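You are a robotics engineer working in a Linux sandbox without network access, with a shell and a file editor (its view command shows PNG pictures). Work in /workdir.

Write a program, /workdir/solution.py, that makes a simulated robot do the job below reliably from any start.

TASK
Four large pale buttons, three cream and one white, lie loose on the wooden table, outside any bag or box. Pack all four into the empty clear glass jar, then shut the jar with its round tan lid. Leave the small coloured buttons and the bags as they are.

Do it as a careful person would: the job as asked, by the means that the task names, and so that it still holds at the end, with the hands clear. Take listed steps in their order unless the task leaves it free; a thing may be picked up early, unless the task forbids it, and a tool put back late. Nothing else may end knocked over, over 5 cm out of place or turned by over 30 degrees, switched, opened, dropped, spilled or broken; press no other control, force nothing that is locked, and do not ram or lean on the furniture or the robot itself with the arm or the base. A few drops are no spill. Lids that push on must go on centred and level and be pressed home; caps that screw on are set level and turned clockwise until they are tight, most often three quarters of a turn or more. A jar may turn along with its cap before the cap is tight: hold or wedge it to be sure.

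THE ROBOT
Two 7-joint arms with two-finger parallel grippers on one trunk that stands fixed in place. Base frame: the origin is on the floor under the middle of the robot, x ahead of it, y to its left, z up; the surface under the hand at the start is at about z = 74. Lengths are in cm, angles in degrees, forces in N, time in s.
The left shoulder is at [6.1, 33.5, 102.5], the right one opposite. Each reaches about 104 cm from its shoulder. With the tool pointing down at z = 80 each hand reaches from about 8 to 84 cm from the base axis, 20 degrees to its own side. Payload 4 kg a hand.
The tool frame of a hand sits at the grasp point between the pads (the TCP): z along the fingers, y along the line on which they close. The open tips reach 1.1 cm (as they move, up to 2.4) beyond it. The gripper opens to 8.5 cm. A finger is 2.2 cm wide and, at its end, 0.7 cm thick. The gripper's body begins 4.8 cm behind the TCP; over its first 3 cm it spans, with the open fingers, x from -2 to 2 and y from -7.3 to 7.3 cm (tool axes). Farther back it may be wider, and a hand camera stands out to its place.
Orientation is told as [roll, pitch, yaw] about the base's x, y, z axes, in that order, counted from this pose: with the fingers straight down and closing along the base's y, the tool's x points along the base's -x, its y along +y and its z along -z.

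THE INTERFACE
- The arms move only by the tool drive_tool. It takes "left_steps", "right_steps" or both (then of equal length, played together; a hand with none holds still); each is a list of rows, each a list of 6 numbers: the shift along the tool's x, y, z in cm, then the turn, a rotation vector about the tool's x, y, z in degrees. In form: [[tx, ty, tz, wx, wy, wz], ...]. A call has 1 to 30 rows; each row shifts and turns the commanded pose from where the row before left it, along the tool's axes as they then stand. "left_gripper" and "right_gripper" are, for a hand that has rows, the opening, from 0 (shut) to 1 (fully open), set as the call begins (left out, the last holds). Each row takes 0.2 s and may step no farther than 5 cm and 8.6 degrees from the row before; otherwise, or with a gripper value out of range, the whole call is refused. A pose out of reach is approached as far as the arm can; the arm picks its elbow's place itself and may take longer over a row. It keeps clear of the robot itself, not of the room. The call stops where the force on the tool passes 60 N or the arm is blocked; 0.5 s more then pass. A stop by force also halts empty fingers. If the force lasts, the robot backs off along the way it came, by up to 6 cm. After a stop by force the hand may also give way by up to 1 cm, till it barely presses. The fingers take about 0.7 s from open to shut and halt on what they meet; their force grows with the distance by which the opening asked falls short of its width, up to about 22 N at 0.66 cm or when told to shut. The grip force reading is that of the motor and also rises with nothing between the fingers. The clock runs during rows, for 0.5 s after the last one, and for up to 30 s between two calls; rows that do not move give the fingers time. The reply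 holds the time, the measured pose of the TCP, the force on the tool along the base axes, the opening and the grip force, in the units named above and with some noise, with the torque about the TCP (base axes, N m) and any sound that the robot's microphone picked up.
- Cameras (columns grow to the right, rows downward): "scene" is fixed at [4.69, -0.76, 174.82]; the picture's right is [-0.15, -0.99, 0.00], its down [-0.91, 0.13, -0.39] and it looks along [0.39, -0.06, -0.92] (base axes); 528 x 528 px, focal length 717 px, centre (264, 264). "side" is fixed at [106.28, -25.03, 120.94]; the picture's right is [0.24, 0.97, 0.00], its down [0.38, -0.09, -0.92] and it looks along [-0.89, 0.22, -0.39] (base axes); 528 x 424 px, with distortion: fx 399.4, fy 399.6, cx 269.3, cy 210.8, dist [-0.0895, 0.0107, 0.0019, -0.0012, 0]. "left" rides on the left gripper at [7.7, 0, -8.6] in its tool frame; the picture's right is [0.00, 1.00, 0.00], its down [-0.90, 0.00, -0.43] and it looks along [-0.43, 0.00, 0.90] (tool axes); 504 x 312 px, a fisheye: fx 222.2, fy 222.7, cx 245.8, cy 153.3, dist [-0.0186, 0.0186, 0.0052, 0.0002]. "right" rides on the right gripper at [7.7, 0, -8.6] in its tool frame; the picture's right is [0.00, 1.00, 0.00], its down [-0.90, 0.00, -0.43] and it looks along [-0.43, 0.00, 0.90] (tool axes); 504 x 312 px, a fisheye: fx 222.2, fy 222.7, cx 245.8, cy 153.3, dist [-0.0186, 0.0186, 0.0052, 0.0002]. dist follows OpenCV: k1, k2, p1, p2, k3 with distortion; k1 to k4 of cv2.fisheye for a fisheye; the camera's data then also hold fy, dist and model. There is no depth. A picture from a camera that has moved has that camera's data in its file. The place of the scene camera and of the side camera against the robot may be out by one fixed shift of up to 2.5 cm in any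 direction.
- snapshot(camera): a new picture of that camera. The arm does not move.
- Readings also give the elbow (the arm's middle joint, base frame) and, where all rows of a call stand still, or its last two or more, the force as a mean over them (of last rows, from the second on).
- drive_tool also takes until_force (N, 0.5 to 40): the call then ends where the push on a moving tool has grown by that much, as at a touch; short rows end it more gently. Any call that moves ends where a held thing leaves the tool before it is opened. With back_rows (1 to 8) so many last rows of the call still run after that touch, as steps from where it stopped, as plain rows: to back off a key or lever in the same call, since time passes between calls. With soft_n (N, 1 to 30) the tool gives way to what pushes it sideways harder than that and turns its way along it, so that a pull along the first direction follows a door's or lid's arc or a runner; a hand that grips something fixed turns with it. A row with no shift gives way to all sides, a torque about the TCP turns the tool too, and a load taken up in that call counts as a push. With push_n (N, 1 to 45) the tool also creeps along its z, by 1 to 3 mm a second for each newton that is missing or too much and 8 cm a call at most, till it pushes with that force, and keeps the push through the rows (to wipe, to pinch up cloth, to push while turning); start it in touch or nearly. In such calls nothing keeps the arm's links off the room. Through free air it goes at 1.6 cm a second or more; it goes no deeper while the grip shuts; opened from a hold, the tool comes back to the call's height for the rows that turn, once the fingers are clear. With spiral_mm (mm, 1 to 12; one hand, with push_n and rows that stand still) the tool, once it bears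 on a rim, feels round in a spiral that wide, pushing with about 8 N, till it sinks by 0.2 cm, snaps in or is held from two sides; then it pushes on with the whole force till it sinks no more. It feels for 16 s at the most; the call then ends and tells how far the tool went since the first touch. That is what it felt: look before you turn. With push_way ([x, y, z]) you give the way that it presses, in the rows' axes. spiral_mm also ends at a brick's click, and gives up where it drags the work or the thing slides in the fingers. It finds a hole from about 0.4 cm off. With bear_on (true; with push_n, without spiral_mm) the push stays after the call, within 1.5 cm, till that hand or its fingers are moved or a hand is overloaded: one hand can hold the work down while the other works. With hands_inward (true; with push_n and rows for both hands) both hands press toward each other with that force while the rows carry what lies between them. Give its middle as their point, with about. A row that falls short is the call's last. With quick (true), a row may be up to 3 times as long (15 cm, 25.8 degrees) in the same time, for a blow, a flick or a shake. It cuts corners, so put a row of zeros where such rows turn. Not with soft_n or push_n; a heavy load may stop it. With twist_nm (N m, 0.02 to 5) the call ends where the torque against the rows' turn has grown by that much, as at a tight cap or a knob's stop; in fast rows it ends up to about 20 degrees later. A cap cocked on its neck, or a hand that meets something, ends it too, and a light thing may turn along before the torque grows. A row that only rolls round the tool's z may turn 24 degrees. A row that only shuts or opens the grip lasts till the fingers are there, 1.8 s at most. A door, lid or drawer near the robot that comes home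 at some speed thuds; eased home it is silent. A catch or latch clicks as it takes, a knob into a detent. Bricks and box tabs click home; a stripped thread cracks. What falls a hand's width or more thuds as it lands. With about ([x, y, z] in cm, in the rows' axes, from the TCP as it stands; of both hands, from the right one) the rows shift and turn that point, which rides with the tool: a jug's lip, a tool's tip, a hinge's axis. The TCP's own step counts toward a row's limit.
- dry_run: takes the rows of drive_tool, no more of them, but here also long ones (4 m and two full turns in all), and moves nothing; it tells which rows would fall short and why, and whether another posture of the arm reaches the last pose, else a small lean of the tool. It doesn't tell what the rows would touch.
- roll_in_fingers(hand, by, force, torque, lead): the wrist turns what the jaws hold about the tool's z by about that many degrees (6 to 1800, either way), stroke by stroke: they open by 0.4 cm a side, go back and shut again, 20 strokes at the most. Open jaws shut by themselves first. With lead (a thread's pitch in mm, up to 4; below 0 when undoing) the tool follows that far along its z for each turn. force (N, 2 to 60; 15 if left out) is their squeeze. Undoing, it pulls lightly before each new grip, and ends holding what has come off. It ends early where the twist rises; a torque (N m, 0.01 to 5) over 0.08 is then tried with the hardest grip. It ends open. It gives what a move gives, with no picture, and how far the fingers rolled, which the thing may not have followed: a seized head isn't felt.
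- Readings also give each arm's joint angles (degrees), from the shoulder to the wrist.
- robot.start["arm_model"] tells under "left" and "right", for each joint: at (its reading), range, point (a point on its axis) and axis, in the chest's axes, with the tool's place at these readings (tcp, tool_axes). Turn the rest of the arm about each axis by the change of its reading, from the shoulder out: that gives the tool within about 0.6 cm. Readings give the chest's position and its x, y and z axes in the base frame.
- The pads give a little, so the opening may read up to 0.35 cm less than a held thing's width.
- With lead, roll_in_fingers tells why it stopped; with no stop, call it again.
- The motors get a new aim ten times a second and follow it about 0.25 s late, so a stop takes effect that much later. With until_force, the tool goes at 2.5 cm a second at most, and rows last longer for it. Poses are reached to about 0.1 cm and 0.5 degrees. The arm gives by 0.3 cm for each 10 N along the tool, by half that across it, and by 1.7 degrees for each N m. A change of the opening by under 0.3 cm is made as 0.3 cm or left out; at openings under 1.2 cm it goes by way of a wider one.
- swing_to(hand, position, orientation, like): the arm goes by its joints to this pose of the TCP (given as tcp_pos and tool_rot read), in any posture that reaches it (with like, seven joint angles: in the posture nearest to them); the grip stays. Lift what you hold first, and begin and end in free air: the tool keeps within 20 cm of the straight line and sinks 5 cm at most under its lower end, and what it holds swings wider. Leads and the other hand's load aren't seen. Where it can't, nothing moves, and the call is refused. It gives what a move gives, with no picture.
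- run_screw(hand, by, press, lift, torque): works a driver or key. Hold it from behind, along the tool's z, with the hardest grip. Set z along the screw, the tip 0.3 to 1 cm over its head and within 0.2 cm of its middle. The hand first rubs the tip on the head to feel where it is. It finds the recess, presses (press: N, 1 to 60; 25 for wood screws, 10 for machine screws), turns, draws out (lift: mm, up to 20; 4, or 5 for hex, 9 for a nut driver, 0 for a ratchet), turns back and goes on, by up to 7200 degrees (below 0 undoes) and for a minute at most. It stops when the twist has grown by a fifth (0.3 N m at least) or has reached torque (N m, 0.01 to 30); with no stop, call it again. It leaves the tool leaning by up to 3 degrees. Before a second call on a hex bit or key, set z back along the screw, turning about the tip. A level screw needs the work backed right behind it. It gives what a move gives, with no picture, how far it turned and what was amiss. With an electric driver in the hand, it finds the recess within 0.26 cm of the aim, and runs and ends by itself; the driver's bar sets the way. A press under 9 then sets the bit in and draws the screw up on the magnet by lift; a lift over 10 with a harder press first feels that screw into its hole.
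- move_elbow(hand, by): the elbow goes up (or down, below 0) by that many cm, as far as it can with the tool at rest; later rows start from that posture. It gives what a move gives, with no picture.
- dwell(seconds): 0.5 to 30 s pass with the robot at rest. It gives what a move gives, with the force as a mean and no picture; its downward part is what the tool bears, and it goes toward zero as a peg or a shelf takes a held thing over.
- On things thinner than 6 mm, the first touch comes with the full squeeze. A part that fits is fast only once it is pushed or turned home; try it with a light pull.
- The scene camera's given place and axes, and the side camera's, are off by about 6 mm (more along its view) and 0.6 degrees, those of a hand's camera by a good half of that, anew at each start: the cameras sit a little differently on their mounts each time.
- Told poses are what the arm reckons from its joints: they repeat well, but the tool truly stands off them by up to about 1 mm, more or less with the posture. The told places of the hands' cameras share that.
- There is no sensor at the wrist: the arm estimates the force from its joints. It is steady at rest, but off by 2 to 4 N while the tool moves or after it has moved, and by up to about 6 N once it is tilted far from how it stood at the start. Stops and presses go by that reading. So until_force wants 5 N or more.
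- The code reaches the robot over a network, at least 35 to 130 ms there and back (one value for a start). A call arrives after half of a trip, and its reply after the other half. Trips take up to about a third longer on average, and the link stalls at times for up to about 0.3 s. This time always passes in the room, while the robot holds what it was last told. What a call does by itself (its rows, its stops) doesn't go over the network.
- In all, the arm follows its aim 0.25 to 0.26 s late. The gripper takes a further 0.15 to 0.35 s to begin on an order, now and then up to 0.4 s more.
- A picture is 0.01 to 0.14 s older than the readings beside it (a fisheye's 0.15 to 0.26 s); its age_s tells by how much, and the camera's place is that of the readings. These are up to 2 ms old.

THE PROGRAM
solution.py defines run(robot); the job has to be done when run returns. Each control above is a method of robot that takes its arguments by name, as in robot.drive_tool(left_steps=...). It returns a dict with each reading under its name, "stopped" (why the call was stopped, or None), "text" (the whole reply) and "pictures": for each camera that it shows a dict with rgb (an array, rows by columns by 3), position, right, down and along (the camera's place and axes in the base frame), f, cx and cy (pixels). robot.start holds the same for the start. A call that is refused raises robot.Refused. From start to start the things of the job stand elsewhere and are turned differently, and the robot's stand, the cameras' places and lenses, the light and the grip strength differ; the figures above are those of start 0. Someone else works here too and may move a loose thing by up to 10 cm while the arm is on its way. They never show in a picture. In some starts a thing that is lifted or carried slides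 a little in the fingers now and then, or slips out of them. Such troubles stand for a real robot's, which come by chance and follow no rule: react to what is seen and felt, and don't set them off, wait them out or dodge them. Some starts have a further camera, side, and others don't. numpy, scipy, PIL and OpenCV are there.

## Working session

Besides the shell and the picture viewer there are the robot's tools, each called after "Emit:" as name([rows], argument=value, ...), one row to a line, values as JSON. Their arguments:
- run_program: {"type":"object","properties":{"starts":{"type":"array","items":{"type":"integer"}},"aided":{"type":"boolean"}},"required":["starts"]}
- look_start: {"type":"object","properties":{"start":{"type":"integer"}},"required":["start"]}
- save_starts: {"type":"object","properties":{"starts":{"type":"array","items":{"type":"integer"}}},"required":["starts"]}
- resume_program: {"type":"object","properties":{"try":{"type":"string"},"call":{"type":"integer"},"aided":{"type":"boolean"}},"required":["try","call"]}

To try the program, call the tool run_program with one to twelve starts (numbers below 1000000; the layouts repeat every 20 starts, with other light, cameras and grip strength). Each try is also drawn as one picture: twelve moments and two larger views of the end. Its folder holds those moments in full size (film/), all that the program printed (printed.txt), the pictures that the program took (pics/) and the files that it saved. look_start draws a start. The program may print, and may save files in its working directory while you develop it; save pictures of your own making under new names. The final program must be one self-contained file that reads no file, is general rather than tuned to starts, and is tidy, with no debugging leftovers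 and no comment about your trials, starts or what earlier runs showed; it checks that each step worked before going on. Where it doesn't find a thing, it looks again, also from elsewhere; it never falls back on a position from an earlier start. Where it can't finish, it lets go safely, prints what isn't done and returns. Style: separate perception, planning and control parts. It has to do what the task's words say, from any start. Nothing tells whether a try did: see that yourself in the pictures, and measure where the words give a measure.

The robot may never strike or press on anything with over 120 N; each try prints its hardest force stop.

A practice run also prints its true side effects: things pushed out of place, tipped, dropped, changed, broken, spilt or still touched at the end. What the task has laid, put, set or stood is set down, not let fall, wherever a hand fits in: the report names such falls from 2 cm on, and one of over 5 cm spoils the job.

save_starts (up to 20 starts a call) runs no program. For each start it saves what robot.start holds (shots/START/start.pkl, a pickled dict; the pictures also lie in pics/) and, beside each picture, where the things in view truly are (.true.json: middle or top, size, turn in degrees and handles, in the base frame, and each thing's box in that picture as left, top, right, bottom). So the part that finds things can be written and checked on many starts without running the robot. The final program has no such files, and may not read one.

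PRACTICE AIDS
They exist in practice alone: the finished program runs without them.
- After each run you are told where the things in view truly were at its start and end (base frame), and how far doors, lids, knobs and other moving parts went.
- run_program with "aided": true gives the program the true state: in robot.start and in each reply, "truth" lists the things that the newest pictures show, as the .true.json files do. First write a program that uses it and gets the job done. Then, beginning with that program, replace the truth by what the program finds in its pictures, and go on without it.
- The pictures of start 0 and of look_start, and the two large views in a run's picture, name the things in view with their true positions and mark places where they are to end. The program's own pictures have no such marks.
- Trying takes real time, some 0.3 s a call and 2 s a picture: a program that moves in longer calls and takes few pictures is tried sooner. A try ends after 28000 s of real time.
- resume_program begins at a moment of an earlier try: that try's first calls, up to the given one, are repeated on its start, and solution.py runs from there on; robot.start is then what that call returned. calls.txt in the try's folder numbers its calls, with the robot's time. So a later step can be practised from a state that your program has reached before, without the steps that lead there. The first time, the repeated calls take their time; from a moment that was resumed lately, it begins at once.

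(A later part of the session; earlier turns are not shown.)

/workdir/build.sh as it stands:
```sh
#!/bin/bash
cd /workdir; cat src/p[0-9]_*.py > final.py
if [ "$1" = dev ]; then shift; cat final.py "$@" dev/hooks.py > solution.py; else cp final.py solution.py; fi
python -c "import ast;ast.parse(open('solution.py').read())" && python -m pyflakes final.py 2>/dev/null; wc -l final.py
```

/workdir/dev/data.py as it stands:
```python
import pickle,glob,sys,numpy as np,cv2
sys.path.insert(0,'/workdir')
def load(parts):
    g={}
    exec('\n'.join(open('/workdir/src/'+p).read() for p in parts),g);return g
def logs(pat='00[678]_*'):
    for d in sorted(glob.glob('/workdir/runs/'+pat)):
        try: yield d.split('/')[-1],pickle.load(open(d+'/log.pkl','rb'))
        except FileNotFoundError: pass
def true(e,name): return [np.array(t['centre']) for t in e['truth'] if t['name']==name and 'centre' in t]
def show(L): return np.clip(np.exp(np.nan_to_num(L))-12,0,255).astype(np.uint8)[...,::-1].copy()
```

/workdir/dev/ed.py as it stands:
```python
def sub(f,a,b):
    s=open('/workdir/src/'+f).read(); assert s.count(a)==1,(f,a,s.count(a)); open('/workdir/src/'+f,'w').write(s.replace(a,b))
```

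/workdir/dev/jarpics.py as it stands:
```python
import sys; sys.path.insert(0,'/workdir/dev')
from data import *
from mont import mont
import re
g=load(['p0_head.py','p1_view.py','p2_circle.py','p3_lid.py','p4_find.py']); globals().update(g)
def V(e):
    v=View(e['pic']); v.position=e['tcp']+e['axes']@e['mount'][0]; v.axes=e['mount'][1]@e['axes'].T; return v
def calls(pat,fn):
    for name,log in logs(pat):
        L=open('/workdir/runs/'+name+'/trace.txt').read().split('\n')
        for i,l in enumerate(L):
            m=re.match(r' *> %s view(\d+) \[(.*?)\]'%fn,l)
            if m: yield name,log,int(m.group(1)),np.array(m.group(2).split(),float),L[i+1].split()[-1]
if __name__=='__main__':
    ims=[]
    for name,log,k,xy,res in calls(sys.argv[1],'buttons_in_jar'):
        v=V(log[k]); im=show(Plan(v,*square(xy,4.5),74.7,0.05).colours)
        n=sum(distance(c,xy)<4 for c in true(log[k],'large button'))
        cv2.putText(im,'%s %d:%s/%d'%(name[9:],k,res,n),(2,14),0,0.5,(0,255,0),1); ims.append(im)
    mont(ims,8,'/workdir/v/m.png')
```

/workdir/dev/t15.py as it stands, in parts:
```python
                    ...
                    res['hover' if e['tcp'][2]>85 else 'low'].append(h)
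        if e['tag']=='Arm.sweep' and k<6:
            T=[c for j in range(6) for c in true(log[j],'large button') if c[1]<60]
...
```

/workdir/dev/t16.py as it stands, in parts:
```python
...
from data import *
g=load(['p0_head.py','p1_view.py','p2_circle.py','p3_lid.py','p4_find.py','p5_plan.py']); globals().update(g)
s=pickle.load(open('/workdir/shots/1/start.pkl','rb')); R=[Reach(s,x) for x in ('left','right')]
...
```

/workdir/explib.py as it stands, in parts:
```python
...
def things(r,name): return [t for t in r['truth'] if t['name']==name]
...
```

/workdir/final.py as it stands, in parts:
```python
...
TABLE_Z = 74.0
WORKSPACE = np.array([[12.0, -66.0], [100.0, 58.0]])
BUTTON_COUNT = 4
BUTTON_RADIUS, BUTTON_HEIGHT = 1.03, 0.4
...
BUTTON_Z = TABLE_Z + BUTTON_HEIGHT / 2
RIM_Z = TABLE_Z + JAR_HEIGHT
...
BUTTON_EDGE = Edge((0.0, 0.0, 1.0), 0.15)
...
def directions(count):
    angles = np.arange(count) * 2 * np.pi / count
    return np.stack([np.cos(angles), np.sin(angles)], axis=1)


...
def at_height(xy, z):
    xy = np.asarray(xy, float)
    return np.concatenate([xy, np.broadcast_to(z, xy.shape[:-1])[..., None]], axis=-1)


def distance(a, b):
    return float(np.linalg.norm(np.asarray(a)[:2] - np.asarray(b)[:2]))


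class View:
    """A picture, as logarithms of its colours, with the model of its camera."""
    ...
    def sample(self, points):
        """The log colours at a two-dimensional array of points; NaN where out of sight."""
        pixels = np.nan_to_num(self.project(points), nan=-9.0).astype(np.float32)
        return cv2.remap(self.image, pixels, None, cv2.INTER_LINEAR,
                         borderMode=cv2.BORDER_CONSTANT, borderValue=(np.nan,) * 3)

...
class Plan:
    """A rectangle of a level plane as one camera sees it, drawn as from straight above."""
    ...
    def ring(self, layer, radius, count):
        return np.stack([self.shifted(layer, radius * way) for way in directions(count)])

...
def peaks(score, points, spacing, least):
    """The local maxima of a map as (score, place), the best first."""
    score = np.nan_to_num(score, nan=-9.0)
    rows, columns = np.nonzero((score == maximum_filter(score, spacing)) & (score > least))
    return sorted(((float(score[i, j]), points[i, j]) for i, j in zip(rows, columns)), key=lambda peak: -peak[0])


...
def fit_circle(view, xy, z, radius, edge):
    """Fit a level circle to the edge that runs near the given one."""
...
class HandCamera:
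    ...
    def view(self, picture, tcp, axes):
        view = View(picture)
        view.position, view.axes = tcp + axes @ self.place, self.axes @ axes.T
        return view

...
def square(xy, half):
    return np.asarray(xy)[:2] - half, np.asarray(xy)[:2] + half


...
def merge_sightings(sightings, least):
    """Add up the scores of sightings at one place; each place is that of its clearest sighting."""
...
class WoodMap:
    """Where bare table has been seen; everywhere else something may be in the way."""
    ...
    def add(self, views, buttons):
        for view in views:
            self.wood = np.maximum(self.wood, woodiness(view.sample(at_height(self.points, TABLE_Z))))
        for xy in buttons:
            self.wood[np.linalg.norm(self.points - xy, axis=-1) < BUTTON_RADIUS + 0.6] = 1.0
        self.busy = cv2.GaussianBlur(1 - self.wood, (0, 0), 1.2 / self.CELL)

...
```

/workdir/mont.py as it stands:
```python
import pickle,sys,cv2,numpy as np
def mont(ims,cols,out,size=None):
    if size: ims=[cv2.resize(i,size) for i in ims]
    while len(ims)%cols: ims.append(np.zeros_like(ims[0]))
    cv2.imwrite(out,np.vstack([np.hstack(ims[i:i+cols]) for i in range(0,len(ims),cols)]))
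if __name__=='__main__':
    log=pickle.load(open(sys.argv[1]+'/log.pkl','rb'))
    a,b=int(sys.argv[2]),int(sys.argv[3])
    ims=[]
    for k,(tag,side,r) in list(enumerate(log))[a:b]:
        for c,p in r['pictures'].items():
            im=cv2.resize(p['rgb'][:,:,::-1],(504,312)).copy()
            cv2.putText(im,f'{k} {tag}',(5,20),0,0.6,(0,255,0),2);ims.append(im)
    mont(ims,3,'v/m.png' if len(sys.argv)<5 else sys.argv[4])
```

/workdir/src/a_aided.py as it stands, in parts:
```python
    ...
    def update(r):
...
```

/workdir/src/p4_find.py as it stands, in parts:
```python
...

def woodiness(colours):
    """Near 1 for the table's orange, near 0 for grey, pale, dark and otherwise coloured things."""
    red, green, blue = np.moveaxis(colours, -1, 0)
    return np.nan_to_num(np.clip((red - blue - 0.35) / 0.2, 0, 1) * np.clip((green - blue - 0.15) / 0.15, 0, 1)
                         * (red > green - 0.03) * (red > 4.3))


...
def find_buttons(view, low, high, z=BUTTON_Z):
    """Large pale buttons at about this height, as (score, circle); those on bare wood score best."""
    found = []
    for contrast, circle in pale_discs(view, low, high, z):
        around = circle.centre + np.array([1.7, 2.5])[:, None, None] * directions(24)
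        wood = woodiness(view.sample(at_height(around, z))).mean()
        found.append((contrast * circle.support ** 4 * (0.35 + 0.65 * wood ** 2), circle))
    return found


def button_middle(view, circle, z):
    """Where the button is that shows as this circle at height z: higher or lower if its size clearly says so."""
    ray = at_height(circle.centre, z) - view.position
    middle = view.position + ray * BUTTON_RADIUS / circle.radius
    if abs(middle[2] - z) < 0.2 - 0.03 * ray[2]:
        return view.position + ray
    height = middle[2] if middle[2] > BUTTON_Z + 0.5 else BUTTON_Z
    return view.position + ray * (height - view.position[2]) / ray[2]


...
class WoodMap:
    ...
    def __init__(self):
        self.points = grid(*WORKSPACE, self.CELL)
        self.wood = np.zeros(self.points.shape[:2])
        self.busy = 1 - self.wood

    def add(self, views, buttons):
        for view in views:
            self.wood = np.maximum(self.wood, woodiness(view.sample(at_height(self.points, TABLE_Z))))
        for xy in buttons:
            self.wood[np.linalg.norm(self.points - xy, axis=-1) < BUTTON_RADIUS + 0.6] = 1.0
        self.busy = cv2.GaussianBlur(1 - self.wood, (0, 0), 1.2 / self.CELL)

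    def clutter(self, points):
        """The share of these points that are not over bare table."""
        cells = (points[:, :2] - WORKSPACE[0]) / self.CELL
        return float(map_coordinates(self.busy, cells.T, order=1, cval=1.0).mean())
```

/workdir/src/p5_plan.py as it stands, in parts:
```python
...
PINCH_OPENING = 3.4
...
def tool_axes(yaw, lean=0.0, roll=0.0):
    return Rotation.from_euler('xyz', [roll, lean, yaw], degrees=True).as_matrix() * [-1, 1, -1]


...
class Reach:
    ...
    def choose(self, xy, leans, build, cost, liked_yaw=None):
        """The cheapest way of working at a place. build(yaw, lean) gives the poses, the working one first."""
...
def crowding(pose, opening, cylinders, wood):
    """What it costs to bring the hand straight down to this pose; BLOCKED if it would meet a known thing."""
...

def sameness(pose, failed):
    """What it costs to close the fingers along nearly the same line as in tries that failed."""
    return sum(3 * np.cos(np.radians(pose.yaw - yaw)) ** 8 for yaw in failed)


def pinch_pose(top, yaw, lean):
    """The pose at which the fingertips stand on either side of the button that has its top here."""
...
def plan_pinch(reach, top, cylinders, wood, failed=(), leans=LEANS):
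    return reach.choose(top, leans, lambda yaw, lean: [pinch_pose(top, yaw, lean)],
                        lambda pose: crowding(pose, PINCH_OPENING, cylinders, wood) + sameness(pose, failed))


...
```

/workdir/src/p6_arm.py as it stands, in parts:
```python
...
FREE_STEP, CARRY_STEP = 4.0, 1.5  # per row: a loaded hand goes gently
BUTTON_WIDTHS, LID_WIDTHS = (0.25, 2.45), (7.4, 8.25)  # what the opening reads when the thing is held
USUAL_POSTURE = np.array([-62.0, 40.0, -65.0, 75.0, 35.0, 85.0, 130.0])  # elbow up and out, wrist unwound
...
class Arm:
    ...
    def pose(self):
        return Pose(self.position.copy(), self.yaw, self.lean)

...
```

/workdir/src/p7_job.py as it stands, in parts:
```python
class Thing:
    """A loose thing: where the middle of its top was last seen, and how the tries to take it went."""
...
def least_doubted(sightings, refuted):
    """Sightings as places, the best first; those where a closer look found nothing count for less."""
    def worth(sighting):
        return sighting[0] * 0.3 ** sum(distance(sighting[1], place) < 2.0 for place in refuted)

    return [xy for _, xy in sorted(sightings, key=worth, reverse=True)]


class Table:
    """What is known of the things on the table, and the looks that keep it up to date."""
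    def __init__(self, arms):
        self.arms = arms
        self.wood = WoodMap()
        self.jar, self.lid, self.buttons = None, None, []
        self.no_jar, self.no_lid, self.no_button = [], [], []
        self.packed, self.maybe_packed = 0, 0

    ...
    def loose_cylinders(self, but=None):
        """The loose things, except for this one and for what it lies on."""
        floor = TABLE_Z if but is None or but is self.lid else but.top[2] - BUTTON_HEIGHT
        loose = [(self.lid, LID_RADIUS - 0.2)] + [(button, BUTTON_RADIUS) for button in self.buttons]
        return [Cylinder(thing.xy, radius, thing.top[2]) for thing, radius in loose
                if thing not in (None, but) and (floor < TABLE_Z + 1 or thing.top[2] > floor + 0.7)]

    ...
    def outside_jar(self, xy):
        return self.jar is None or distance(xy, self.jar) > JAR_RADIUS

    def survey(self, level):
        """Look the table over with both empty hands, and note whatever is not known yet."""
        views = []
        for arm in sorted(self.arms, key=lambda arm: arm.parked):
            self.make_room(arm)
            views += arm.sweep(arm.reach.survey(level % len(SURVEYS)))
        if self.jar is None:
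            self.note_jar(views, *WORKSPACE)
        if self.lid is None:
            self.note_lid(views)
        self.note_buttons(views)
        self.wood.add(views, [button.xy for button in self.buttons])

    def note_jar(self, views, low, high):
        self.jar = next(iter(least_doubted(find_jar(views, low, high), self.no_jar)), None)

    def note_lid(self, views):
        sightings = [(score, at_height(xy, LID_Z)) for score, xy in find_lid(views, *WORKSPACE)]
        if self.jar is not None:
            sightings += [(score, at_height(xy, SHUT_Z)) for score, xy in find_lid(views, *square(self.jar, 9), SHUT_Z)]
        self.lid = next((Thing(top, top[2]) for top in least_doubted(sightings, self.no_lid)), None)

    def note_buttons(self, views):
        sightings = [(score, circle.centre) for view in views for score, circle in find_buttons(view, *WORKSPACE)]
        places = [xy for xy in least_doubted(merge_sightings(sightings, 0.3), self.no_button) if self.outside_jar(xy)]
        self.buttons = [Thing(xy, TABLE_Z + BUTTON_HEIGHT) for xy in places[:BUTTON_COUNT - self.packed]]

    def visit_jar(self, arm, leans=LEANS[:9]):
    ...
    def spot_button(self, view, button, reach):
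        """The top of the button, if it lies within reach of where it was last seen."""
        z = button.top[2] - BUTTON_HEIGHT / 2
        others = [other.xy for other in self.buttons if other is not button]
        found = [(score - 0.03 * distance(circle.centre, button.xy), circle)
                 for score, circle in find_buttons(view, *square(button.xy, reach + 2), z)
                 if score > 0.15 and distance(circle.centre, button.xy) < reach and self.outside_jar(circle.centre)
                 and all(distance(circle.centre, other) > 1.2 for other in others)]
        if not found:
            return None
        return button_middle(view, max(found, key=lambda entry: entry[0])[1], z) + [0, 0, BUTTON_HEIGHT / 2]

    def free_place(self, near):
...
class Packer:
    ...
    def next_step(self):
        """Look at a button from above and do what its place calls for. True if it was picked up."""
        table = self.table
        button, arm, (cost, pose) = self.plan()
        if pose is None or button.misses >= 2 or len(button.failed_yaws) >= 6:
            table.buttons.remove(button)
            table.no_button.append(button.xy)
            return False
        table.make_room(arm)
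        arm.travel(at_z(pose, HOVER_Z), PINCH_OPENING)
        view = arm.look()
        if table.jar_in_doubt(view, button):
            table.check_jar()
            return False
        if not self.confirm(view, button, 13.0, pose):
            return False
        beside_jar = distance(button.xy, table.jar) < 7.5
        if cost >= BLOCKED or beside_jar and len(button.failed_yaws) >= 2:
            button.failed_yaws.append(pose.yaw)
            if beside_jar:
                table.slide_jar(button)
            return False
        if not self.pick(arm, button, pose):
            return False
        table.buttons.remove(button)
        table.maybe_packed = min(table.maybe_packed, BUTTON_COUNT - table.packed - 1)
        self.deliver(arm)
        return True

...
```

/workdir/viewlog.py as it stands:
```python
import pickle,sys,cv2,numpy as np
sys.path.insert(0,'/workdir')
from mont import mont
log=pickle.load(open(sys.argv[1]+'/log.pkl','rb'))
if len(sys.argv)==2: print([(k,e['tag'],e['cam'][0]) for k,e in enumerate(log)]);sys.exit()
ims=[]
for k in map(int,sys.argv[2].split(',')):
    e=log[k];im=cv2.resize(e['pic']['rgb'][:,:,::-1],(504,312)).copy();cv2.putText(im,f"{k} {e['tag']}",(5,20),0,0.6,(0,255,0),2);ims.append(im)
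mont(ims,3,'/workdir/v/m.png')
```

Emit:
run_program(starts=[3,2], aided=true)

```text
start 3: the program ran to its end; ended at 612 s after 329 calls; force stops 0; side effects: none; picture: runs/014_start3/film.png
truly, at the start (base frame, cm): large button middle [59.7, -22.2, 74.2], turned 85.0 degrees; glass storage jar middle [34.8, 3.7, 80.6], turned 86.0 degrees; large button middle [42.1, 8.7, 74.2], turned 3.0 degrees; large button middle [47.1, 16.7, 74.2], turned 163.0 degrees; large button middle [28.9, 37.3, 74.2], turned 109.0 degrees; lid middle [40.0, -13.0, 75.0], turned 90.0 degrees
truly, at the end (base frame, cm): large button middle [40.7, -11.6, 76.2], turned 111.0 degrees; glass storage jar middle [34.8, 3.7, 80.6], turned 86.0 degrees; large button middle [45.2, -13.1, 74.2], turned -34.0 degrees; large button middle [43.9, -5.0, 75.1], turned 49.0 degrees; large button middle [35.0, 3.6, 74.6], turned 80.0 degrees; sack of offcuts middle [66.0, 62.8, 85.4], turned 90.0 degrees
Not done: only 1 of the 4 buttons are in the jar, and it is left open.

start 2: the program ran to its end; ended at 103 s after 53 calls; force stops 0; side effects: button cream is still touched; picture: runs/014_start2/film.png
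truly, at the start (base frame, cm): large button middle [54.8, -10.1, 74.2], turned 104.0 degrees; glass storage jar middle [48.7, 1.6, 80.6], turned -143.0 degrees; large button middle [24.7, 2.3, 74.2], turned 98.0 degrees; large button middle [21.6, 8.7, 74.2], turned -118.0 degrees; large button middle [25.4, 25.9, 74.2], turned -105.0 degrees; lid middle [40.0, -23.0, 75.0], turned 90.0 degrees
truly, at the end (base frame, cm): large button middle [54.9, 0.8, 74.2], turned 92.0 degrees; glass storage jar middle [48.7, 1.6, 80.6], turned -143.0 degrees; large button middle [40.6, -21.4, 76.2], turned 54.0 degrees; large button middle [21.6, 8.7, 74.2], turned -118.0 degrees; large button middle [25.4, 25.8, 74.2], turned -106.0 degrees; sack of offcuts middle [66.0, 52.8, 85.4], turned 90.0 degrees; bag of safety pins middle [60.6, 10.5, 74.7], turned 90.0 degrees; bag of white labels middle [62.9, 11.2, 75.1], turned 90.0 degrees; large button middle [31.0, 71.3, 75.3], turned 136.0 degrees; large button middle [31.6, 70.6, 74.6], turned 163.0 degrees; large button middle [31.3, 71.1, 75.0], turned 123.0 degrees; button middle [33.1, 72.0, 74.9], turned 93.0 degrees; large button middle [28.6, 70.5, 75.0], turned 143.0 degrees; large button middle [28.5, 70.4, 74.6], turned 130.0 degrees; large button middle [31.4, 73.9, 75.3], turned 134.0 degrees; large button middle [31.3, 73.6, 74.6], turned 163.0 degrees
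cent call last):
  File "solution.py", line 1423, in run
    try: _run(Proxy())
         ~~~~^^^^^^^^^
  File "solution.py", line 1320, in run
    packer.run()
    ~~~~~~~~~~^^
  File "solution.py", line 1348, in _scen
    arm.set_down(p, PINCH_OPENING)
    ~~~~~~~~~~~~^^^^^^^^^^^^^^^^^^
  File "solution.py", line 811, in set_down
    self.travel(at_z(pose, HOVER_Z))
                ~~~~^^^^^^^^^^^^^^^
  File "solution.py", line 475, in at_z
    return pose._replace(position=at_height(pose.position[:2], z))
           ^^^^^^^^^^^^^
AttributeError: 'NoneType' object has no attribute '_replace'
```

```bash
cd /workdir; python dev/sum.py 014; grep -n "^= \|> Packer.next_step\|spot_button\|Packer.pinch\|slide_jar" runs/014_start3/trace.txt | sed -n '22,100p' | cut -c1-230 | sed 's/Thing//g; s/Table\.//; s/Packer\.//'; python viewlog.py runs/014_start3 | sed "s/'//g; s/Packer.//g; s/Arm.//g; s/Table.//g" | cut -c1-1500
```

```text
014_start2 | 42:SLIP[52.19,-2.37,92.74] TRACEBACK | n  | a 
014_start3 | 87:survey0 129:spot_button=None 134:spot_button=None 141:spot_button=None 146:spot_button=None 146:survey0 165:spot_button=None 170:spot_button=None 177:spot_button=None 182:spot_button=None 182:survey1 205:spot_button=None 210:spot_button=None 217:spot_button=None 222:jar_shows=False 230:spot_button=None 230:survey2 259:spot_button=None 264:spot_button=None 267:spot_button=None 273:spot_button=None 280:spot_button=None 287:spot_button=None 287:survey3 297:swing 307:spot_button=None 312:spot_button=None 321:spot_button=None 326:spot_button=None | n 1 | a 3.61
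105:> spot_button  view14 [42.14  8.21 75.45] 13.00
106:< spot_button [41.74  8.75 75.45]
110:  > spot_button  view15 [41.74  8.75 75.45] 1.50
111:  < spot_button [42.13  8.66 74.4 ]
116:> spot_button  view16 [42.13  8.66 74.4 ] 13.00
117:< spot_button [41.99  8.7  74.4 ]
121:  > spot_button  view17 [41.99  8.7  74.4 ] 1.50
122:  < spot_button [42.09  8.68 74.4 ]
123:  > pinch right Pose[ 42.09   8.68  76.29 -10.55   0.  ] 0.22
128:  < pinch True
151:= jar [34.7   3.72] lid [ 39.75 -13.    76.  ] buttons ([ 45.04 -13.18  74.4 ], [66.34  2.16 74.4 ], [ 41.55 -11.33  74.4 ]) packed 0+0
152:> next_step 
160:  > spot_button  view24 [66.34  2.16 74.4 ] 13.00
161:  < spot_button [66.52  1.75 74.4 ]
167:    > spot_button  view25 [66.52  1.75 74.4 ] 1.50
168:    < spot_button [66.47  2.03 74.4 ]
169:    > pinch left Pose[66.47  2.03 76.29 22.48  0.  ] 0.22
174:    < pinch True
205:> next_step 
210:  > spot_button  view29 [ 45.04 -13.18  74.4 ] 13.00
211:  < spot_button [ 45.22 -13.35  74.4 ]
215:    > spot_button  view30 [ 45.22 -13.35  74.4 ] 1.50
216:    < spot_button None
219:> next_step 
225:  > spot_button  view31 [ 45.22 -13.35  74.4 ] 13.00
226:  < spot_button [ 45.15 -13.32  74.4 ]
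230:    > spot_button  view32 [ 45.15 -13.32  74.4 ] 1.50
231:    < spot_button None
234:> next_step 
236:> next_step 
242:  > spot_button  view33 [ 41.55 -11.33  74.4 ] 13.00
243:  < spot_button [ 45.19 -13.37  74.4 ]
245:> next_step 
250:  > spot_button  view34 [ 45.19 -13.37  74.4 ] 13.00
251:  < spot_button [ 45.15 -13.32  74.4 ]
255:    > spot_button  view35 [ 45.15 -13.32  74.4 ] 1.50
256:    < spot_button None
259:> next_step 
265:  > spot_button  view36 [ 45.15 -13.32  74.4 ] 13.00
266:  < spot_button [ 45.14 -13.36  74.4 ]
270:    > spot_button  view37 [ 45.14 -13.36  74.4 ] 1.50
271:    < spot_button None
274:> next_step 
292:= jar [34.7   3.65] lid [ 39.75 -13.    76.  ] buttons ([ 41.59 -11.32  74.4 ], [ 45.05 -13.16  74.4 ]) packed 1+0
293:> next_step 
299:  > spot_button  view44 [ 45.05 -13.16  74.4 ] 13.00
300:  < spot_button [ 45.11 -13.16  74.4 ]
304:    > spot_button  view45 [ 45.11 -13.16  74.4 ] 1.50
305:    < spot_button None
308:> next_step 
314:  > spot_button  view46 [ 45.11 -13.16  74.4 ] 13.00
315:  < spot_button [ 45.12 -13.14  74.4 ]
319:    > spot_button  view47 [ 45.12 -13.14  74.4 ] 1.50
320:    < spot_button None
323:> next_step 
325:> next_step 
331:  > spot_button  view48 [ 41.59 -11.32  74.4 ] 13.00
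332:  < spot_button [ 45.23 -13.11  74.4 ]
334:> next_step 
339:  > spot_button  view49 [ 45.23 -13.11  74.4 ] 13.00
340:  < spot_button [ 45.09 -13.14  74.4 ]
344:    > spot_button  view50 [ 45.09 -13.14  74.4 ] 1.50
345:    < spot_button None
348:> next_step 
354:  > spot_button  view51 [ 45.09 -13.14  74.4 ] 13.00
355:  < spot_button [ 45.15 -13.14  74.4 ]
359:    > spot_button  view52 [ 45.15 -13.14  74.4 ] 1.50
360:    < spot_button None
363:> next_step 
385:= jar [34.7   3.65] lid [ 39.75 -13.    76.  ] buttons ([ 39.54 -10.74  74.4 ], [ 45.35 -13.12  74.4 ]) packed 1+0
386:> next_step 
392:  > spot_button  view61 [ 45.35 -13.12  74.4 ] 13.00
393:  < spot_button [ 45.13 -13.29  74.4 ]
397:    > spot_button  view62 [ 45.13 -13.29  74.4 ] 1.50
398:    < spot_button None
401:> next_step 
407:  > spot_button  view63 [ 45.13 -13.29  74.4 ] 13.00
408:  < spot_button [ 45.16 -13.32  74.4 ]
412:    > spot_button  view64 [ 45.16 -13.32  74.4 ] 1.50
[(0, sweep, l), (1, sweep, l), (2, sweep, l), (3, sweep, r), (4, sweep, r), (5, sweep, r), (6, visit_jar, r), (7, _scen, r), (8, pick, r), (9, _scen, r), (10, pick, r), (11, _scen, l), (12, pick, l), (13, _scen, l), (14, _scen, r), (15, pick, r), (16, _scen, r), (17, pick, r), (18, sweep, r), (19, sweep, r), (20, sweep, r), (21, sweep, l), (22, sweep, l), (23, sweep, l), (24, next_step, l), (25, pick, l), (26, visit_jar, l), (27, deliver, l), (28, visit_jar, l), (29, next_step, l), (30, pick, l), (31, next_step, l), (32, pick, l), (33, next_step, l), (34, next_step, l), (35, pick, l), (36, next_step, l), (37, pick, l), (38, sweep, l), (39, sweep, l), (40, sweep, l), (41, sweep, r), (42, sweep, r), (43, sweep, r), (44, next_step, r), (45, pick, r), (46, next_step, r), (47, pick, r), (48, next_step, r), (49, next_step, r), (50, pick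, r), (51, next_step, r), (52, pick, r), (53, sweep, r), (54, sweep, r), (55, sweep, r), (56, sweep, r), (57, sweep, l), (58, sweep, l), (59, sweep, l), (60, sweep, l), (61, next_step, l), (62, pick, l), (63, next_step, l), (64, pick, l), (65, next_step, l), (66, next_step, l), (67, pick, l), (68, next_step, r), (69, visit_jar, r), (70, next_step, r), (71, next_step, r), (72, pick, r), (73, sweep, r), (74, sweep, r), (75, sweep, r), (76, sweep, r), (77, sweep, r), (78, sweep, l), (79, sweep, l), (80, sweep, l), (81, sweep, l), (82, sweep, l), (83, next_step, l), (84, next_step, l), (85, pick, l), (86, next_step, l), (87, pick, l), (88, next_step, l),
```

```bash
cd /workdir; python viewlog.py runs/014_start3 14,24,25,29,30,33,45,18,19; grep -n "pic 13\|pic 14\|pic 24" runs/014_start3/trace.txt | cut -c1-200; sed -n 96,103p runs/014_start3/trace.txt | cut -c1-150
```

```text
97:pic 13 l[40.7, -11.6, 76.2] g[34.8, 3.7, 80.6] l[42.1, 8.7, 74.2] l[43.9, -5.0, 75.1] l[66.5, 2.1, 74.2] l[40.0, -13.0, 75.0]
104:pic 14 l[40.7, -11.6, 76.2] g[34.8, 3.7, 80.6] l[42.1, 8.7, 74.2] l[43.9, -5.0, 75.1] l[66.5, 2.1, 74.2] l[40.0, -13.0, 75.0]
159:  pic 24 l[40.7, -11.6, 76.2] g[34.8, 3.7, 80.6] l[45.2, -13.1, 74.2] l[43.9, -5.0, 75.1] l[66.5, 2.1, 74.2]
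#65 drive l t143 [41.96, 8.41, 92.71] [-0.1, -0.1, 75.1] F[0.6, -1.3, 0.5] op3.36 j7 50  
pic 13 l[40.7, -11.6, 76.2] g[34.8, 3.7, 80.6] l[42.1, 8.7, 74.2] l[43.9, -5.0, 75.1] l[66.5, 2.1, 74.2] l[40.0, -13.0, 75.0]
> Table.spot_button  view13 Thing[42.   8.4 74.4] 13.00
< Table.spot_button [42.14  8.21 75.45]
#67 drive l t145 [41.94, 8.37, 102.01] [-0.1, -0.1, 74.9] F[0.3, -1.2, 0.0] op3.36 j7 55  
#68 drive l t148 [44.04, 50.01, 108.03] [0.1, -0.2, 45.2] F[0.9, -1.5, 0.4] op8.47 j7 146  
#69 drive r t152 [41.92, 8.28, 108.12] [-0.2, -0.1, -10.8] F[0.3, -0.9, -0.5] op3.41 j7 109  
#70 drive r t154 [42.0, 8.2, 92.64] [-0.2, -0.1, -10.8] F[0.1, 0.0, 0.2] op3.41 j7 104  
```

View /workdir/v/m.png

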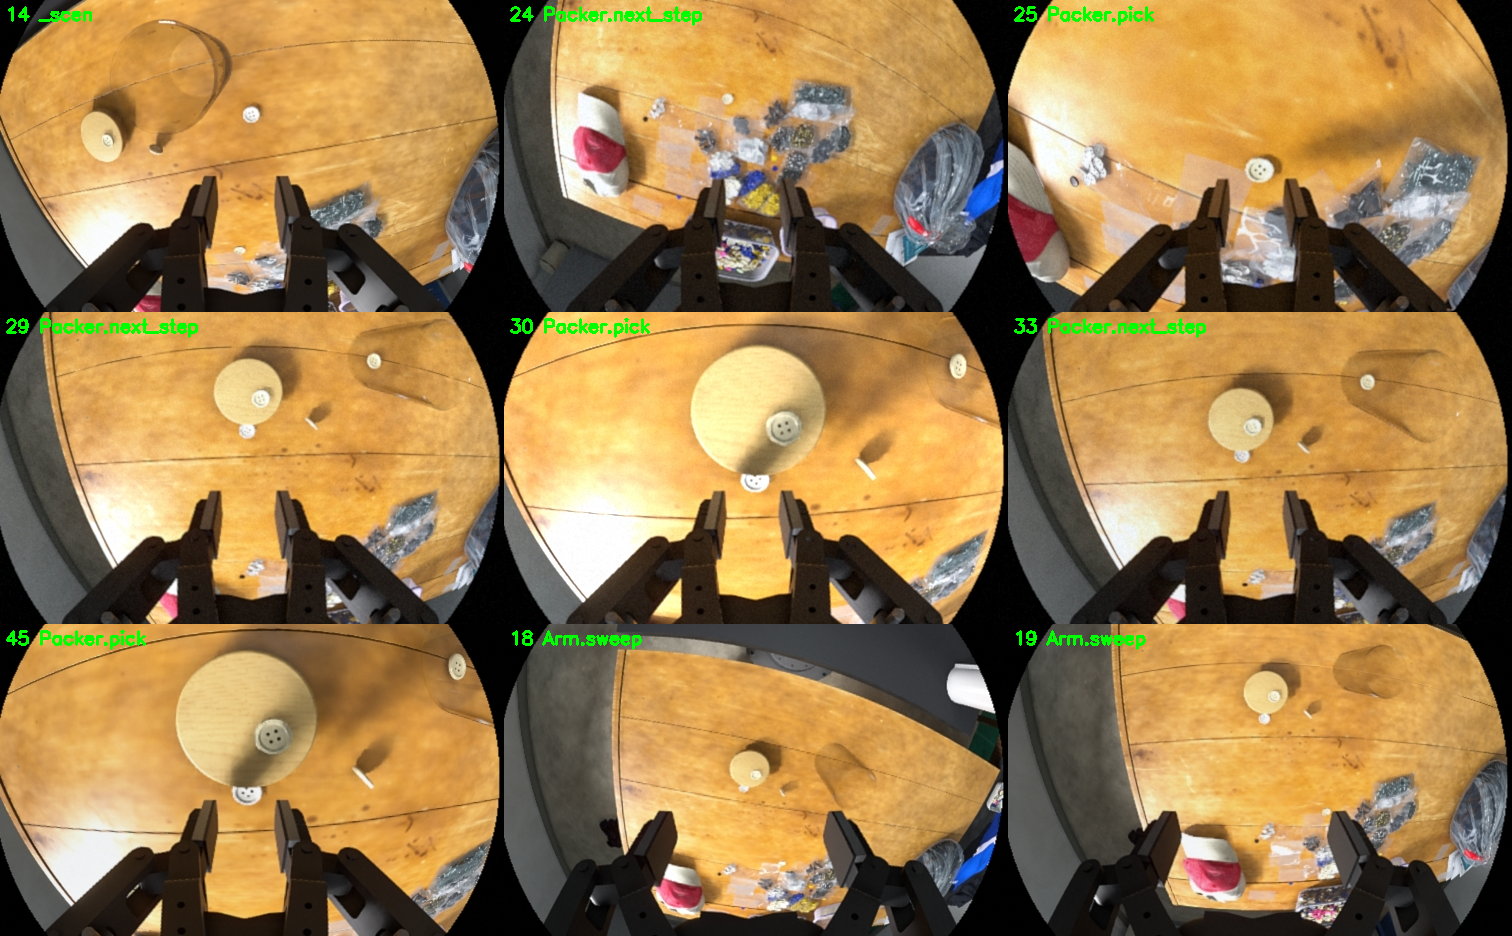

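```bash
cd /workdir; cat > dev/t17.py <<'E'
import sys; sys.path.insert(0,'/workdir/dev')
from jarpics import *
np.set_printoptions(precision=2,suppress=True,linewidth=200)
log=pickle.load(open('/workdir/runs/014_start3/log.pkl','rb'))
for k in (29,30,33,45,48):
    v=V(log[k])
    for z in (BUTTON_Z,76.2):
        plan=Plan(v,*square([40.7,-11.6],4),z,0.2)
        blue = cv2.GaussianBlur(plan.colours[..., 2], (5, 5), 0.8)
        contrast = np.sort(np.nan_to_num(plan.ring(blue, 0.62, 12) - plan.ring(blue, 1.55, 12)), axis=0)
        for s,xy in peaks(contrast[1:4].mean(axis=0), plan.points, 9, 0.05)[:1]:
            c=fit_circle(v,xy,z,BUTTON_RADIUS,BUTTON_EDGE); print(k,z,'%.2f'%s,c.centre,'%.2f %.2f'%(c.radius,c.support))
def specks(view,low,high):
    plan=Plan(view,low,high,TABLE_Z+1.2,0.2)
    pale=cv2.GaussianBlur(plan.colours[...,2]-plan.colours[...,0],(9,9),2.0)
    around=np.sort(plan.ring(pale,2.0,12),axis=0)[8]
    return peaks(pale-around,plan.points,11,0.08)
def report(name,log,ks,show_n=5):
    w=WoodMap(); first=[V(e) for e in log[:6]]
    w.add(first,[c[:2] for e in log[:6] for c in true(e,'large button') if c[1]<60])
    def bare(xy): return map_coordinates(w.wood,((xy+np.vstack([[0,0],0.7*directions(6)])-WORKSPACE[0])/w.CELL).T,order=1).min()
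    S=[(s,xy) for k in ks for s,xy in specks(V(log[k]),*WORKSPACE) if bare(xy)>0.8]
    T=[c for k in ks for c in true(log[k],'large button') if c[1]<60]
    print(name,ks[0],' '.join('%s%.2f(%.0f,%.0f)'%('*' if min([distance(xy,t) for t in T]+[99])<2 else '',s,*xy) for s,xy in merge_sightings(S,0.1)[:show_n+3]))
for ks in (range(18,24),range(38,44),range(53,61),range(73,83)): report('s3',log,list(ks))
for name,l in logs('013_*'):
    ks=[k for k,e in enumerate(l) if e['tag']=='Arm.sweep' and k>9]
    if ks: report(name,l,ks[:6])
for k in (14,29,30,33,45): print(k,[(round(s,2),xy) for s,xy in specks(V(log[k]),*square([43.9,-5],5))[:2]])
E
python dev/t17.py
```

```text
29 74.2 0.30 [ 41.03 -11.63] 1.12 1.00
29 76.2 0.32 [ 40.74 -11.75] 1.04 1.00
30 74.2 0.20 [ 41.   -11.23] 0.95 0.72
30 76.2 0.15 [ 40.65 -11.57] 1.02 0.86
33 74.2 0.29 [ 41.22 -11.79] 1.13 1.00
33 76.2 0.30 [ 40.66 -11.75] 1.05 1.00
45 74.2 0.14 [ 41.06 -11.48] 1.00 0.65
45 76.2 0.11 [ 40.69 -11.58] 1.01 0.85
48 74.2 0.27 [ 41.21 -11.76] 1.11 1.00
48 76.2 0.28 [ 40.71 -11.55] 1.03 1.00
s3 18 *4.18(66,2) *3.92(45,-13) *2.04(44,-5) 1.25(90,16) 1.02(87,17) 0.95(62,10) 0.80(64,-1) 0.77(49,-15)
s3 38 *3.89(45,-13) *2.89(35,4) *2.27(44,-5) 1.20(90,16) 1.12(87,17) 0.98(62,10) 0.85(64,-1) 0.79(49,-15)
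s3 53 *1.65(46,-13) *0.74(44,-5) *0.74(36,4) *0.71(40,-11) 0.62(71,44) 0.57(50,-27) 0.54(65,38) 0.49(71,41)
s3 73 *6.91(35,3) *6.49(46,-13) *4.98(44,-5) *1.72(40,-11) 0.84(50,-14) 0.84(63,11) 0.83(30,15) 0.72(50,-25)
013_start0 25 *2.82(34,1) 1.58(88,-29) *1.57(25,4) 1.06(90,3) 1.02(91,6) 0.88(58,-39) 0.78(86,8) 0.74(50,-25)
013_start13 24 *2.91(42,2) *2.34(29,-21) *1.65(27,-23) 0.99(87,-24) 0.90(78,10) 0.88(90,11) 0.83(64,-6) 0.77(62,5)
013_start19 27 *4.23(59,-11) *2.29(40,-1) *2.27(41,3) 1.70(92,-24) 0.66(62,-34) 0.66(68,-7) 0.58(53,-0) 0.58(54,-25)
14 [(0.25, array([44.1, -5. ]))]
29 [(0.4, array([43.9, -5.2]))]
30 [(0.41, array([43.9, -5. ]))]
33 [(0.45, array([43.9, -5.2]))]
45 [(0.38, array([43.9, -4.8]))]
```

```bash
cd /workdir; python - <<'E'
import sys; sys.path.insert(0,'dev')
from ed import sub
sub('p4_find.py','''def woodiness(colours):
    """Near 1 for the table's orange, near 0 for grey, pale, dark and otherwise coloured things."""
    red, green, blue = np.moveaxis(colours, -1, 0)
    return np.nan_to_num(np.clip((red - blue - 0.35) / 0.2, 0, 1) * np.clip((green - blue - 0.15) / 0.15, 0, 1)
''','''def woodiness(colours, paler=0.0):
    """Near 1 for the table's orange, or a tan so much paler; near 0 for grey, white, dark and coloured things."""
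    red, green, blue = np.moveaxis(colours - np.float32([0, 0, paler]), -1, 0)
    return np.nan_to_num(np.clip((red - blue - 0.35) / 0.2, 0, 1) * np.clip((green - blue - 0.15) / 0.15, 0, 1)
''')
sub('p4_find.py',"wood = woodiness(view.sample(at_height(around, z))).mean()","wood = woodiness(view.sample(at_height(around, z)), 0.12).mean()")
sub('p4_find.py','''def button_middle(''','''def pale_specks(view, low, high, z):
    """Small pale things of any shape, such as a button that stands on its edge, as (contrast, place)."""
    plan = Plan(view, low, high, z, 0.2)
    pale = cv2.GaussianBlur(plan.colours[..., 2] - plan.colours[..., 0], (9, 9), 2.0)
    return peaks(pale - np.sort(plan.ring(pale, 2.0, 12), axis=0)[8], plan.points, 11, 0.17)


def button_middle(''')
sub('p4_find.py','''        self.busy = 1 - self.wood

    def add(self, views, buttons):
''','''        self.busy = 1 - self.wood

    def add(self, views, loose):
        """Note the wood in these views, and under these loose things."""
''')
sub('p4_find.py','''        for xy in buttons:
            self.wood[np.linalg.norm(self.points - xy, axis=-1) < BUTTON_RADIUS + 0.6] = 1.0
''','''        for thing in loose:
            self.wood[np.linalg.norm(self.points - thing.xy, axis=-1) < thing.radius + 0.8] = 1.0
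''')
sub('p4_find.py','''order=1, cval=1.0).mean())
''','''order=1, cval=1.0).mean())

    def was_bare(self, xy):
        return self.clutter(xy + 1.5 * directions(8)) < 0.1
''')
sub('p5_plan.py','''def sameness(''','''def hidden(top, pose, cylinders):
    """Whether a low thing lies between this button and the camera of a hand that comes down on it."""
    before = top[:2] + 1.8 * tool_axes(pose.yaw)[:2, 0]
    return any(top[2] + 1 < thing.top < RIM_Z and distance(before, thing.xy) < thing.radius for thing in cylinders)


def sameness(''')
sub('p5_plan.py','''    return reach.choose(top, leans, lambda yaw, lean: [pinch_pose(top, yaw, lean)],
                        lambda pose: crowding(pose, PINCH_OPENING, cylinders, wood) + sameness(pose, failed))''','''    def cost(pose):
        return crowding(pose, PINCH_OPENING, cylinders, wood) + sameness(pose, failed) + 5 * hidden(top, pose, cylinders)

    return reach.choose(top, leans, lambda yaw, lean: [pinch_pose(top, yaw, lean)], cost)''')
sub('p6_arm.py',"(0.25, 2.45)","(0.15, 2.45)")
sub('p7_job.py',"self.jar, self.lid, self.buttons = None, None, []\n","self.jar, self.lid, self.buttons, self.less_likely = None, None, [], []\n        self.surveyed = False\n")
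sub('p7_job.py',"        self.wood.add(views, [button.xy for button in self.buttons])\n","        self.wood.add(views, [] if self.surveyed else self.loose_cylinders())\n        self.surveyed = True\n")
sub('p7_job.py','''        places = [xy for xy in least_doubted(merge_sightings(sightings, 0.3), self.no_button) if self.outside_jar(xy)]
        self.buttons = [Thing(xy, TABLE_Z + BUTTON_HEIGHT) for xy in places[:BUTTON_COUNT - self.packed]]
''','''        sightings += [(0.4 * contrast, xy) for view in views
                      for contrast, xy in pale_specks(view, *WORKSPACE, TABLE_Z + 1) if self.wood.was_bare(xy)]
        places = [xy for xy in least_doubted(merge_sightings(sightings, 0.3), self.no_button) if self.outside_jar(xy)]
        buttons, missing = [Thing(xy, TABLE_Z + BUTTON_HEIGHT) for xy in places], BUTTON_COUNT - self.packed
        self.buttons, self.less_likely = buttons[:missing], buttons[missing:missing + 3]

    def give_up(self, button):
        """Forget a sighting that came to nothing, and take up the next likeliest in its stead."""
        self.buttons.remove(button)
        self.no_button.append(button.xy)
        self.buttons, self.less_likely = self.buttons + self.less_likely[:1], self.less_likely[1:]
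''')
sub('p7_job.py','''            table.buttons.remove(button)
            table.no_button.append(button.xy)
''','''            table.give_up(button)
''')
sub('p7_job.py','''        z = button.top[2] - BUTTON_HEIGHT / 2
        others = [other.xy for other in self.buttons if other is not button]
        found = [(score - 0.03 * distance(circle.centre, button.xy), circle)
                 for score, circle in find_buttons(view, *square(button.xy, reach + 2), z)
                 if score > 0.15 and distance(circle.centre, button.xy) < reach and self.outside_jar(circle.centre)
                 and all(distance(circle.centre, other) > 1.2 for other in others)]
        if not found:
            return None
        return button_middle(view, max(found, key=lambda entry: entry[0])[1], z) + [0, 0, BUTTON_HEIGHT / 2]
''','''        def could_be(xy, within):
            return (distance(xy, button.xy) < within and self.outside_jar(xy)
                    and all(distance(xy, other.xy) > 1.2 for other in self.buttons if other is not button))

        z = button.top[2] - BUTTON_HEIGHT / 2
        discs = [(score - 0.03 * distance(circle.centre, button.xy), circle)
                 for score, circle in find_buttons(view, *square(button.xy, reach + 2), z)
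                 if score > 0.15 and could_be(circle.centre, reach)]
        if discs:
            return button_middle(view, max(discs, key=lambda disc: disc[0])[1], z) + [0, 0, BUTTON_HEIGHT / 2]
        return next((at_height(xy, button.top[2]) for _, xy in pale_specks(view, *square(button.xy, 5), z + 0.8)
                     if could_be(xy, 2.5) and self.wood.was_bare(xy)), None)
''')
sub('p4_find.py',"if abs(middle[2] - z) < 0.2 - 0.03 * ray[2]:","if abs(middle[2] - z) < 0.1 - 0.04 * ray[2]:")
E
cat > dev/t18.py <<'E'
import sys; sys.path.insert(0,'/workdir/dev')
from data import *
g=load(sorted(f.split('/')[-1] for f in glob.glob('/workdir/src/p[0-9]_*.py'))); globals().update(g)
np.set_printoptions(precision=1,suppress=True,linewidth=200)
def V(e):
    v=View(e['pic']); v.position=e['tcp']+e['axes']@e['mount'][0]; v.axes=e['mount'][1]@e['axes'].T; return v
def first(log):
    t=Table([]); views=[V(e) for e in log[:6]]
    t.note_jar(views,*WORKSPACE); t.note_lid(views); t.note_buttons(views); 
    sc=merge_sightings([(s,c.centre) for v in views for s,c in find_buttons(v,*WORKSPACE)],0.3)
    t.wood.add(views,t.loose_cylinders()); return t,[round(float(s),2) for s,_ in sc[:7]]
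log=pickle.load(open('/workdir/runs/014_start3/log.pkl','rb')); t,sc=first(log)
for ks in (range(18,24),range(38,44),range(53,61),range(73,83)):
    t.note_buttons([V(log[k]) for k in ks]); print([b.xy for b in t.buttons+t.less_likely])
t.buttons=[Thing(np.array(p),z) for p,z in (([41.5,-11.3],74.4),([44.1,-5.1],74.4),([45.2,-13.2],74.4))]
for k in (29,33,48): print(k,[t.spot_button(V(log[k]),b,13) for b in t.buttons])
t.buttons[0].top=np.array([40.7,-11.6,76.4])
for k in (30,32,45,47): print(k,[t.spot_button(V(log[k]),b,1.5) for b in t.buttons], pale_specks(V(log[k]),*square([40.7,-11.6],4),77)[:1])
for name,l in logs('01[03]_*'):
    t,sc=first(l); print(name,sc)
E
time python dev/t18.py
```

```text
[array([ 45. , -13.2]), array([66.3,  2.2]), array([ 41.5, -11.3]), array([43.8, -4.8]), array([90.4, 15.8]), array([87. , 16.8])]
[array([ 45.1, -13.2]), array([43.8, -5. ]), array([ 40.7, -11.4]), array([90.6, 16. ]), array([87.2, 16.8])]
[array([ 45.3, -13.1]), array([ 39.5, -10.7])]
[array([ 45.6, -13.2]), array([43.6, -4.8]), array([ 39.6, -11. ]), array([ 40.7, -12. ])]
29 [array([ 40.7, -11.8,  76.6]), array([43.9, -5.1, 74.4]), array([ 45.2, -13.4,  74.4])]
33 [array([ 40.5, -11.7,  76.8]), array([43.9, -5.1, 74.4]), array([ 45.2, -13.4,  74.4])]
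48 [array([ 40.7, -11.6,  76.3]), array([43.9, -4.9, 74.4]), array([ 45.2, -13.1,  74.4])]
30 [array([ 40.5, -11.6,  76.4]), array([44.1, -4.7, 74.4]), array([ 45. , -13.2,  74.4])] [(0.3236094117164612, array([ 43.5, -13.2]))]
32 [array([ 40.5, -11.6,  76.4]), array([44.1, -4.7, 74.4]), array([ 45. , -13.2,  74.4])] [(0.35544103384017944, array([ 43.5, -13.2]))]
45 [array([ 40.5, -11.6,  76.4]), array([44.1, -4.7, 74.4]), array([ 45.2, -13.2,  74.4])] [(0.33255937695503235, array([ 43.5, -13. ]))]
47 [array([ 40.5, -11.6,  76.4]), array([43.9, -4.7, 74.4]), array([ 45. , -13.2,  74.4])] [(0.33440452814102173, array([ 43.5, -13. ]))]
010_start0 [3.15, 3.12, 3.03, 2.92]
010_start1 [4.29, 2.95, 2.4, 1.71]
010_start10 [4.41, 3.71, 2.62, 2.35]
010_start14 [4.51, 2.42, 2.13, 1.94]
013_start0 [3.33, 3.14, 2.95, 2.89]
013_start11 [4.14, 3.37, 2.68, 1.78]
013_start12 [4.61, 4.49, 4.4, 1.82]
013_start13 [3.62, 3.4, 3.32, 2.62, 0.33]
013_start16 [4.36, 2.8, 2.49, 2.15, 0.5]
013_start18 [4.09, 3.67, 3.52, 3.2]
013_start19 [4.33, 3.31, 2.42, 2.22, 0.32]
013_start7 [3.67, 3.09, 2.55, 2.17]
real	1m40.086s
user	1m44.391s
sys	0m6.212s
```

```bash
cd /workdir; ./build.sh dev; sed -n 86,88p runs/014_start3/calls.txt
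```

```text
1361 final.py
86 185.1 s drive_tool
87 186.1 s drive_tool
88 187.7 s drive_tool
```

Emit:
resume_program(try="014_start3", call=87, aided=true)

```text
start 3: the program ran to its end; ended at 557 s after 222 calls; force stops 0; side effects: none; picture: runs/015_start3/film.png
truly, at the start (base frame, cm): large button middle [59.7, -22.2, 74.2], turned 85.0 degrees; glass storage jar middle [34.8, 3.7, 80.6], turned 86.0 degrees; large button middle [42.1, 8.7, 74.2], turned 3.0 degrees; large button middle [47.1, 16.7, 74.2], turned 163.0 degrees; large button middle [28.9, 37.3, 74.2], turned 109.0 degrees; lid middle [40.0, -13.0, 75.0], turned 90.0 degrees
truly, at the end (base frame, cm): large button middle [33.2, 5.0, 75.5], turned 28.0 degrees; glass storage jar middle [34.9, 3.6, 80.6], turned 86.0 degrees; large button middle [33.7, 1.4, 74.6], turned 23.0 degrees; large button middle [33.1, 3.5, 75.5], turned -172.0 degrees; large button middle [34.9, 3.5, 74.6], turned 74.0 degrees; sack of offcuts middle [66.0, 62.8, 85.4], turned 90.0 degrees
A button slipped out of the fingers.
The buttons are in the jar and its lid is pressed home.
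```

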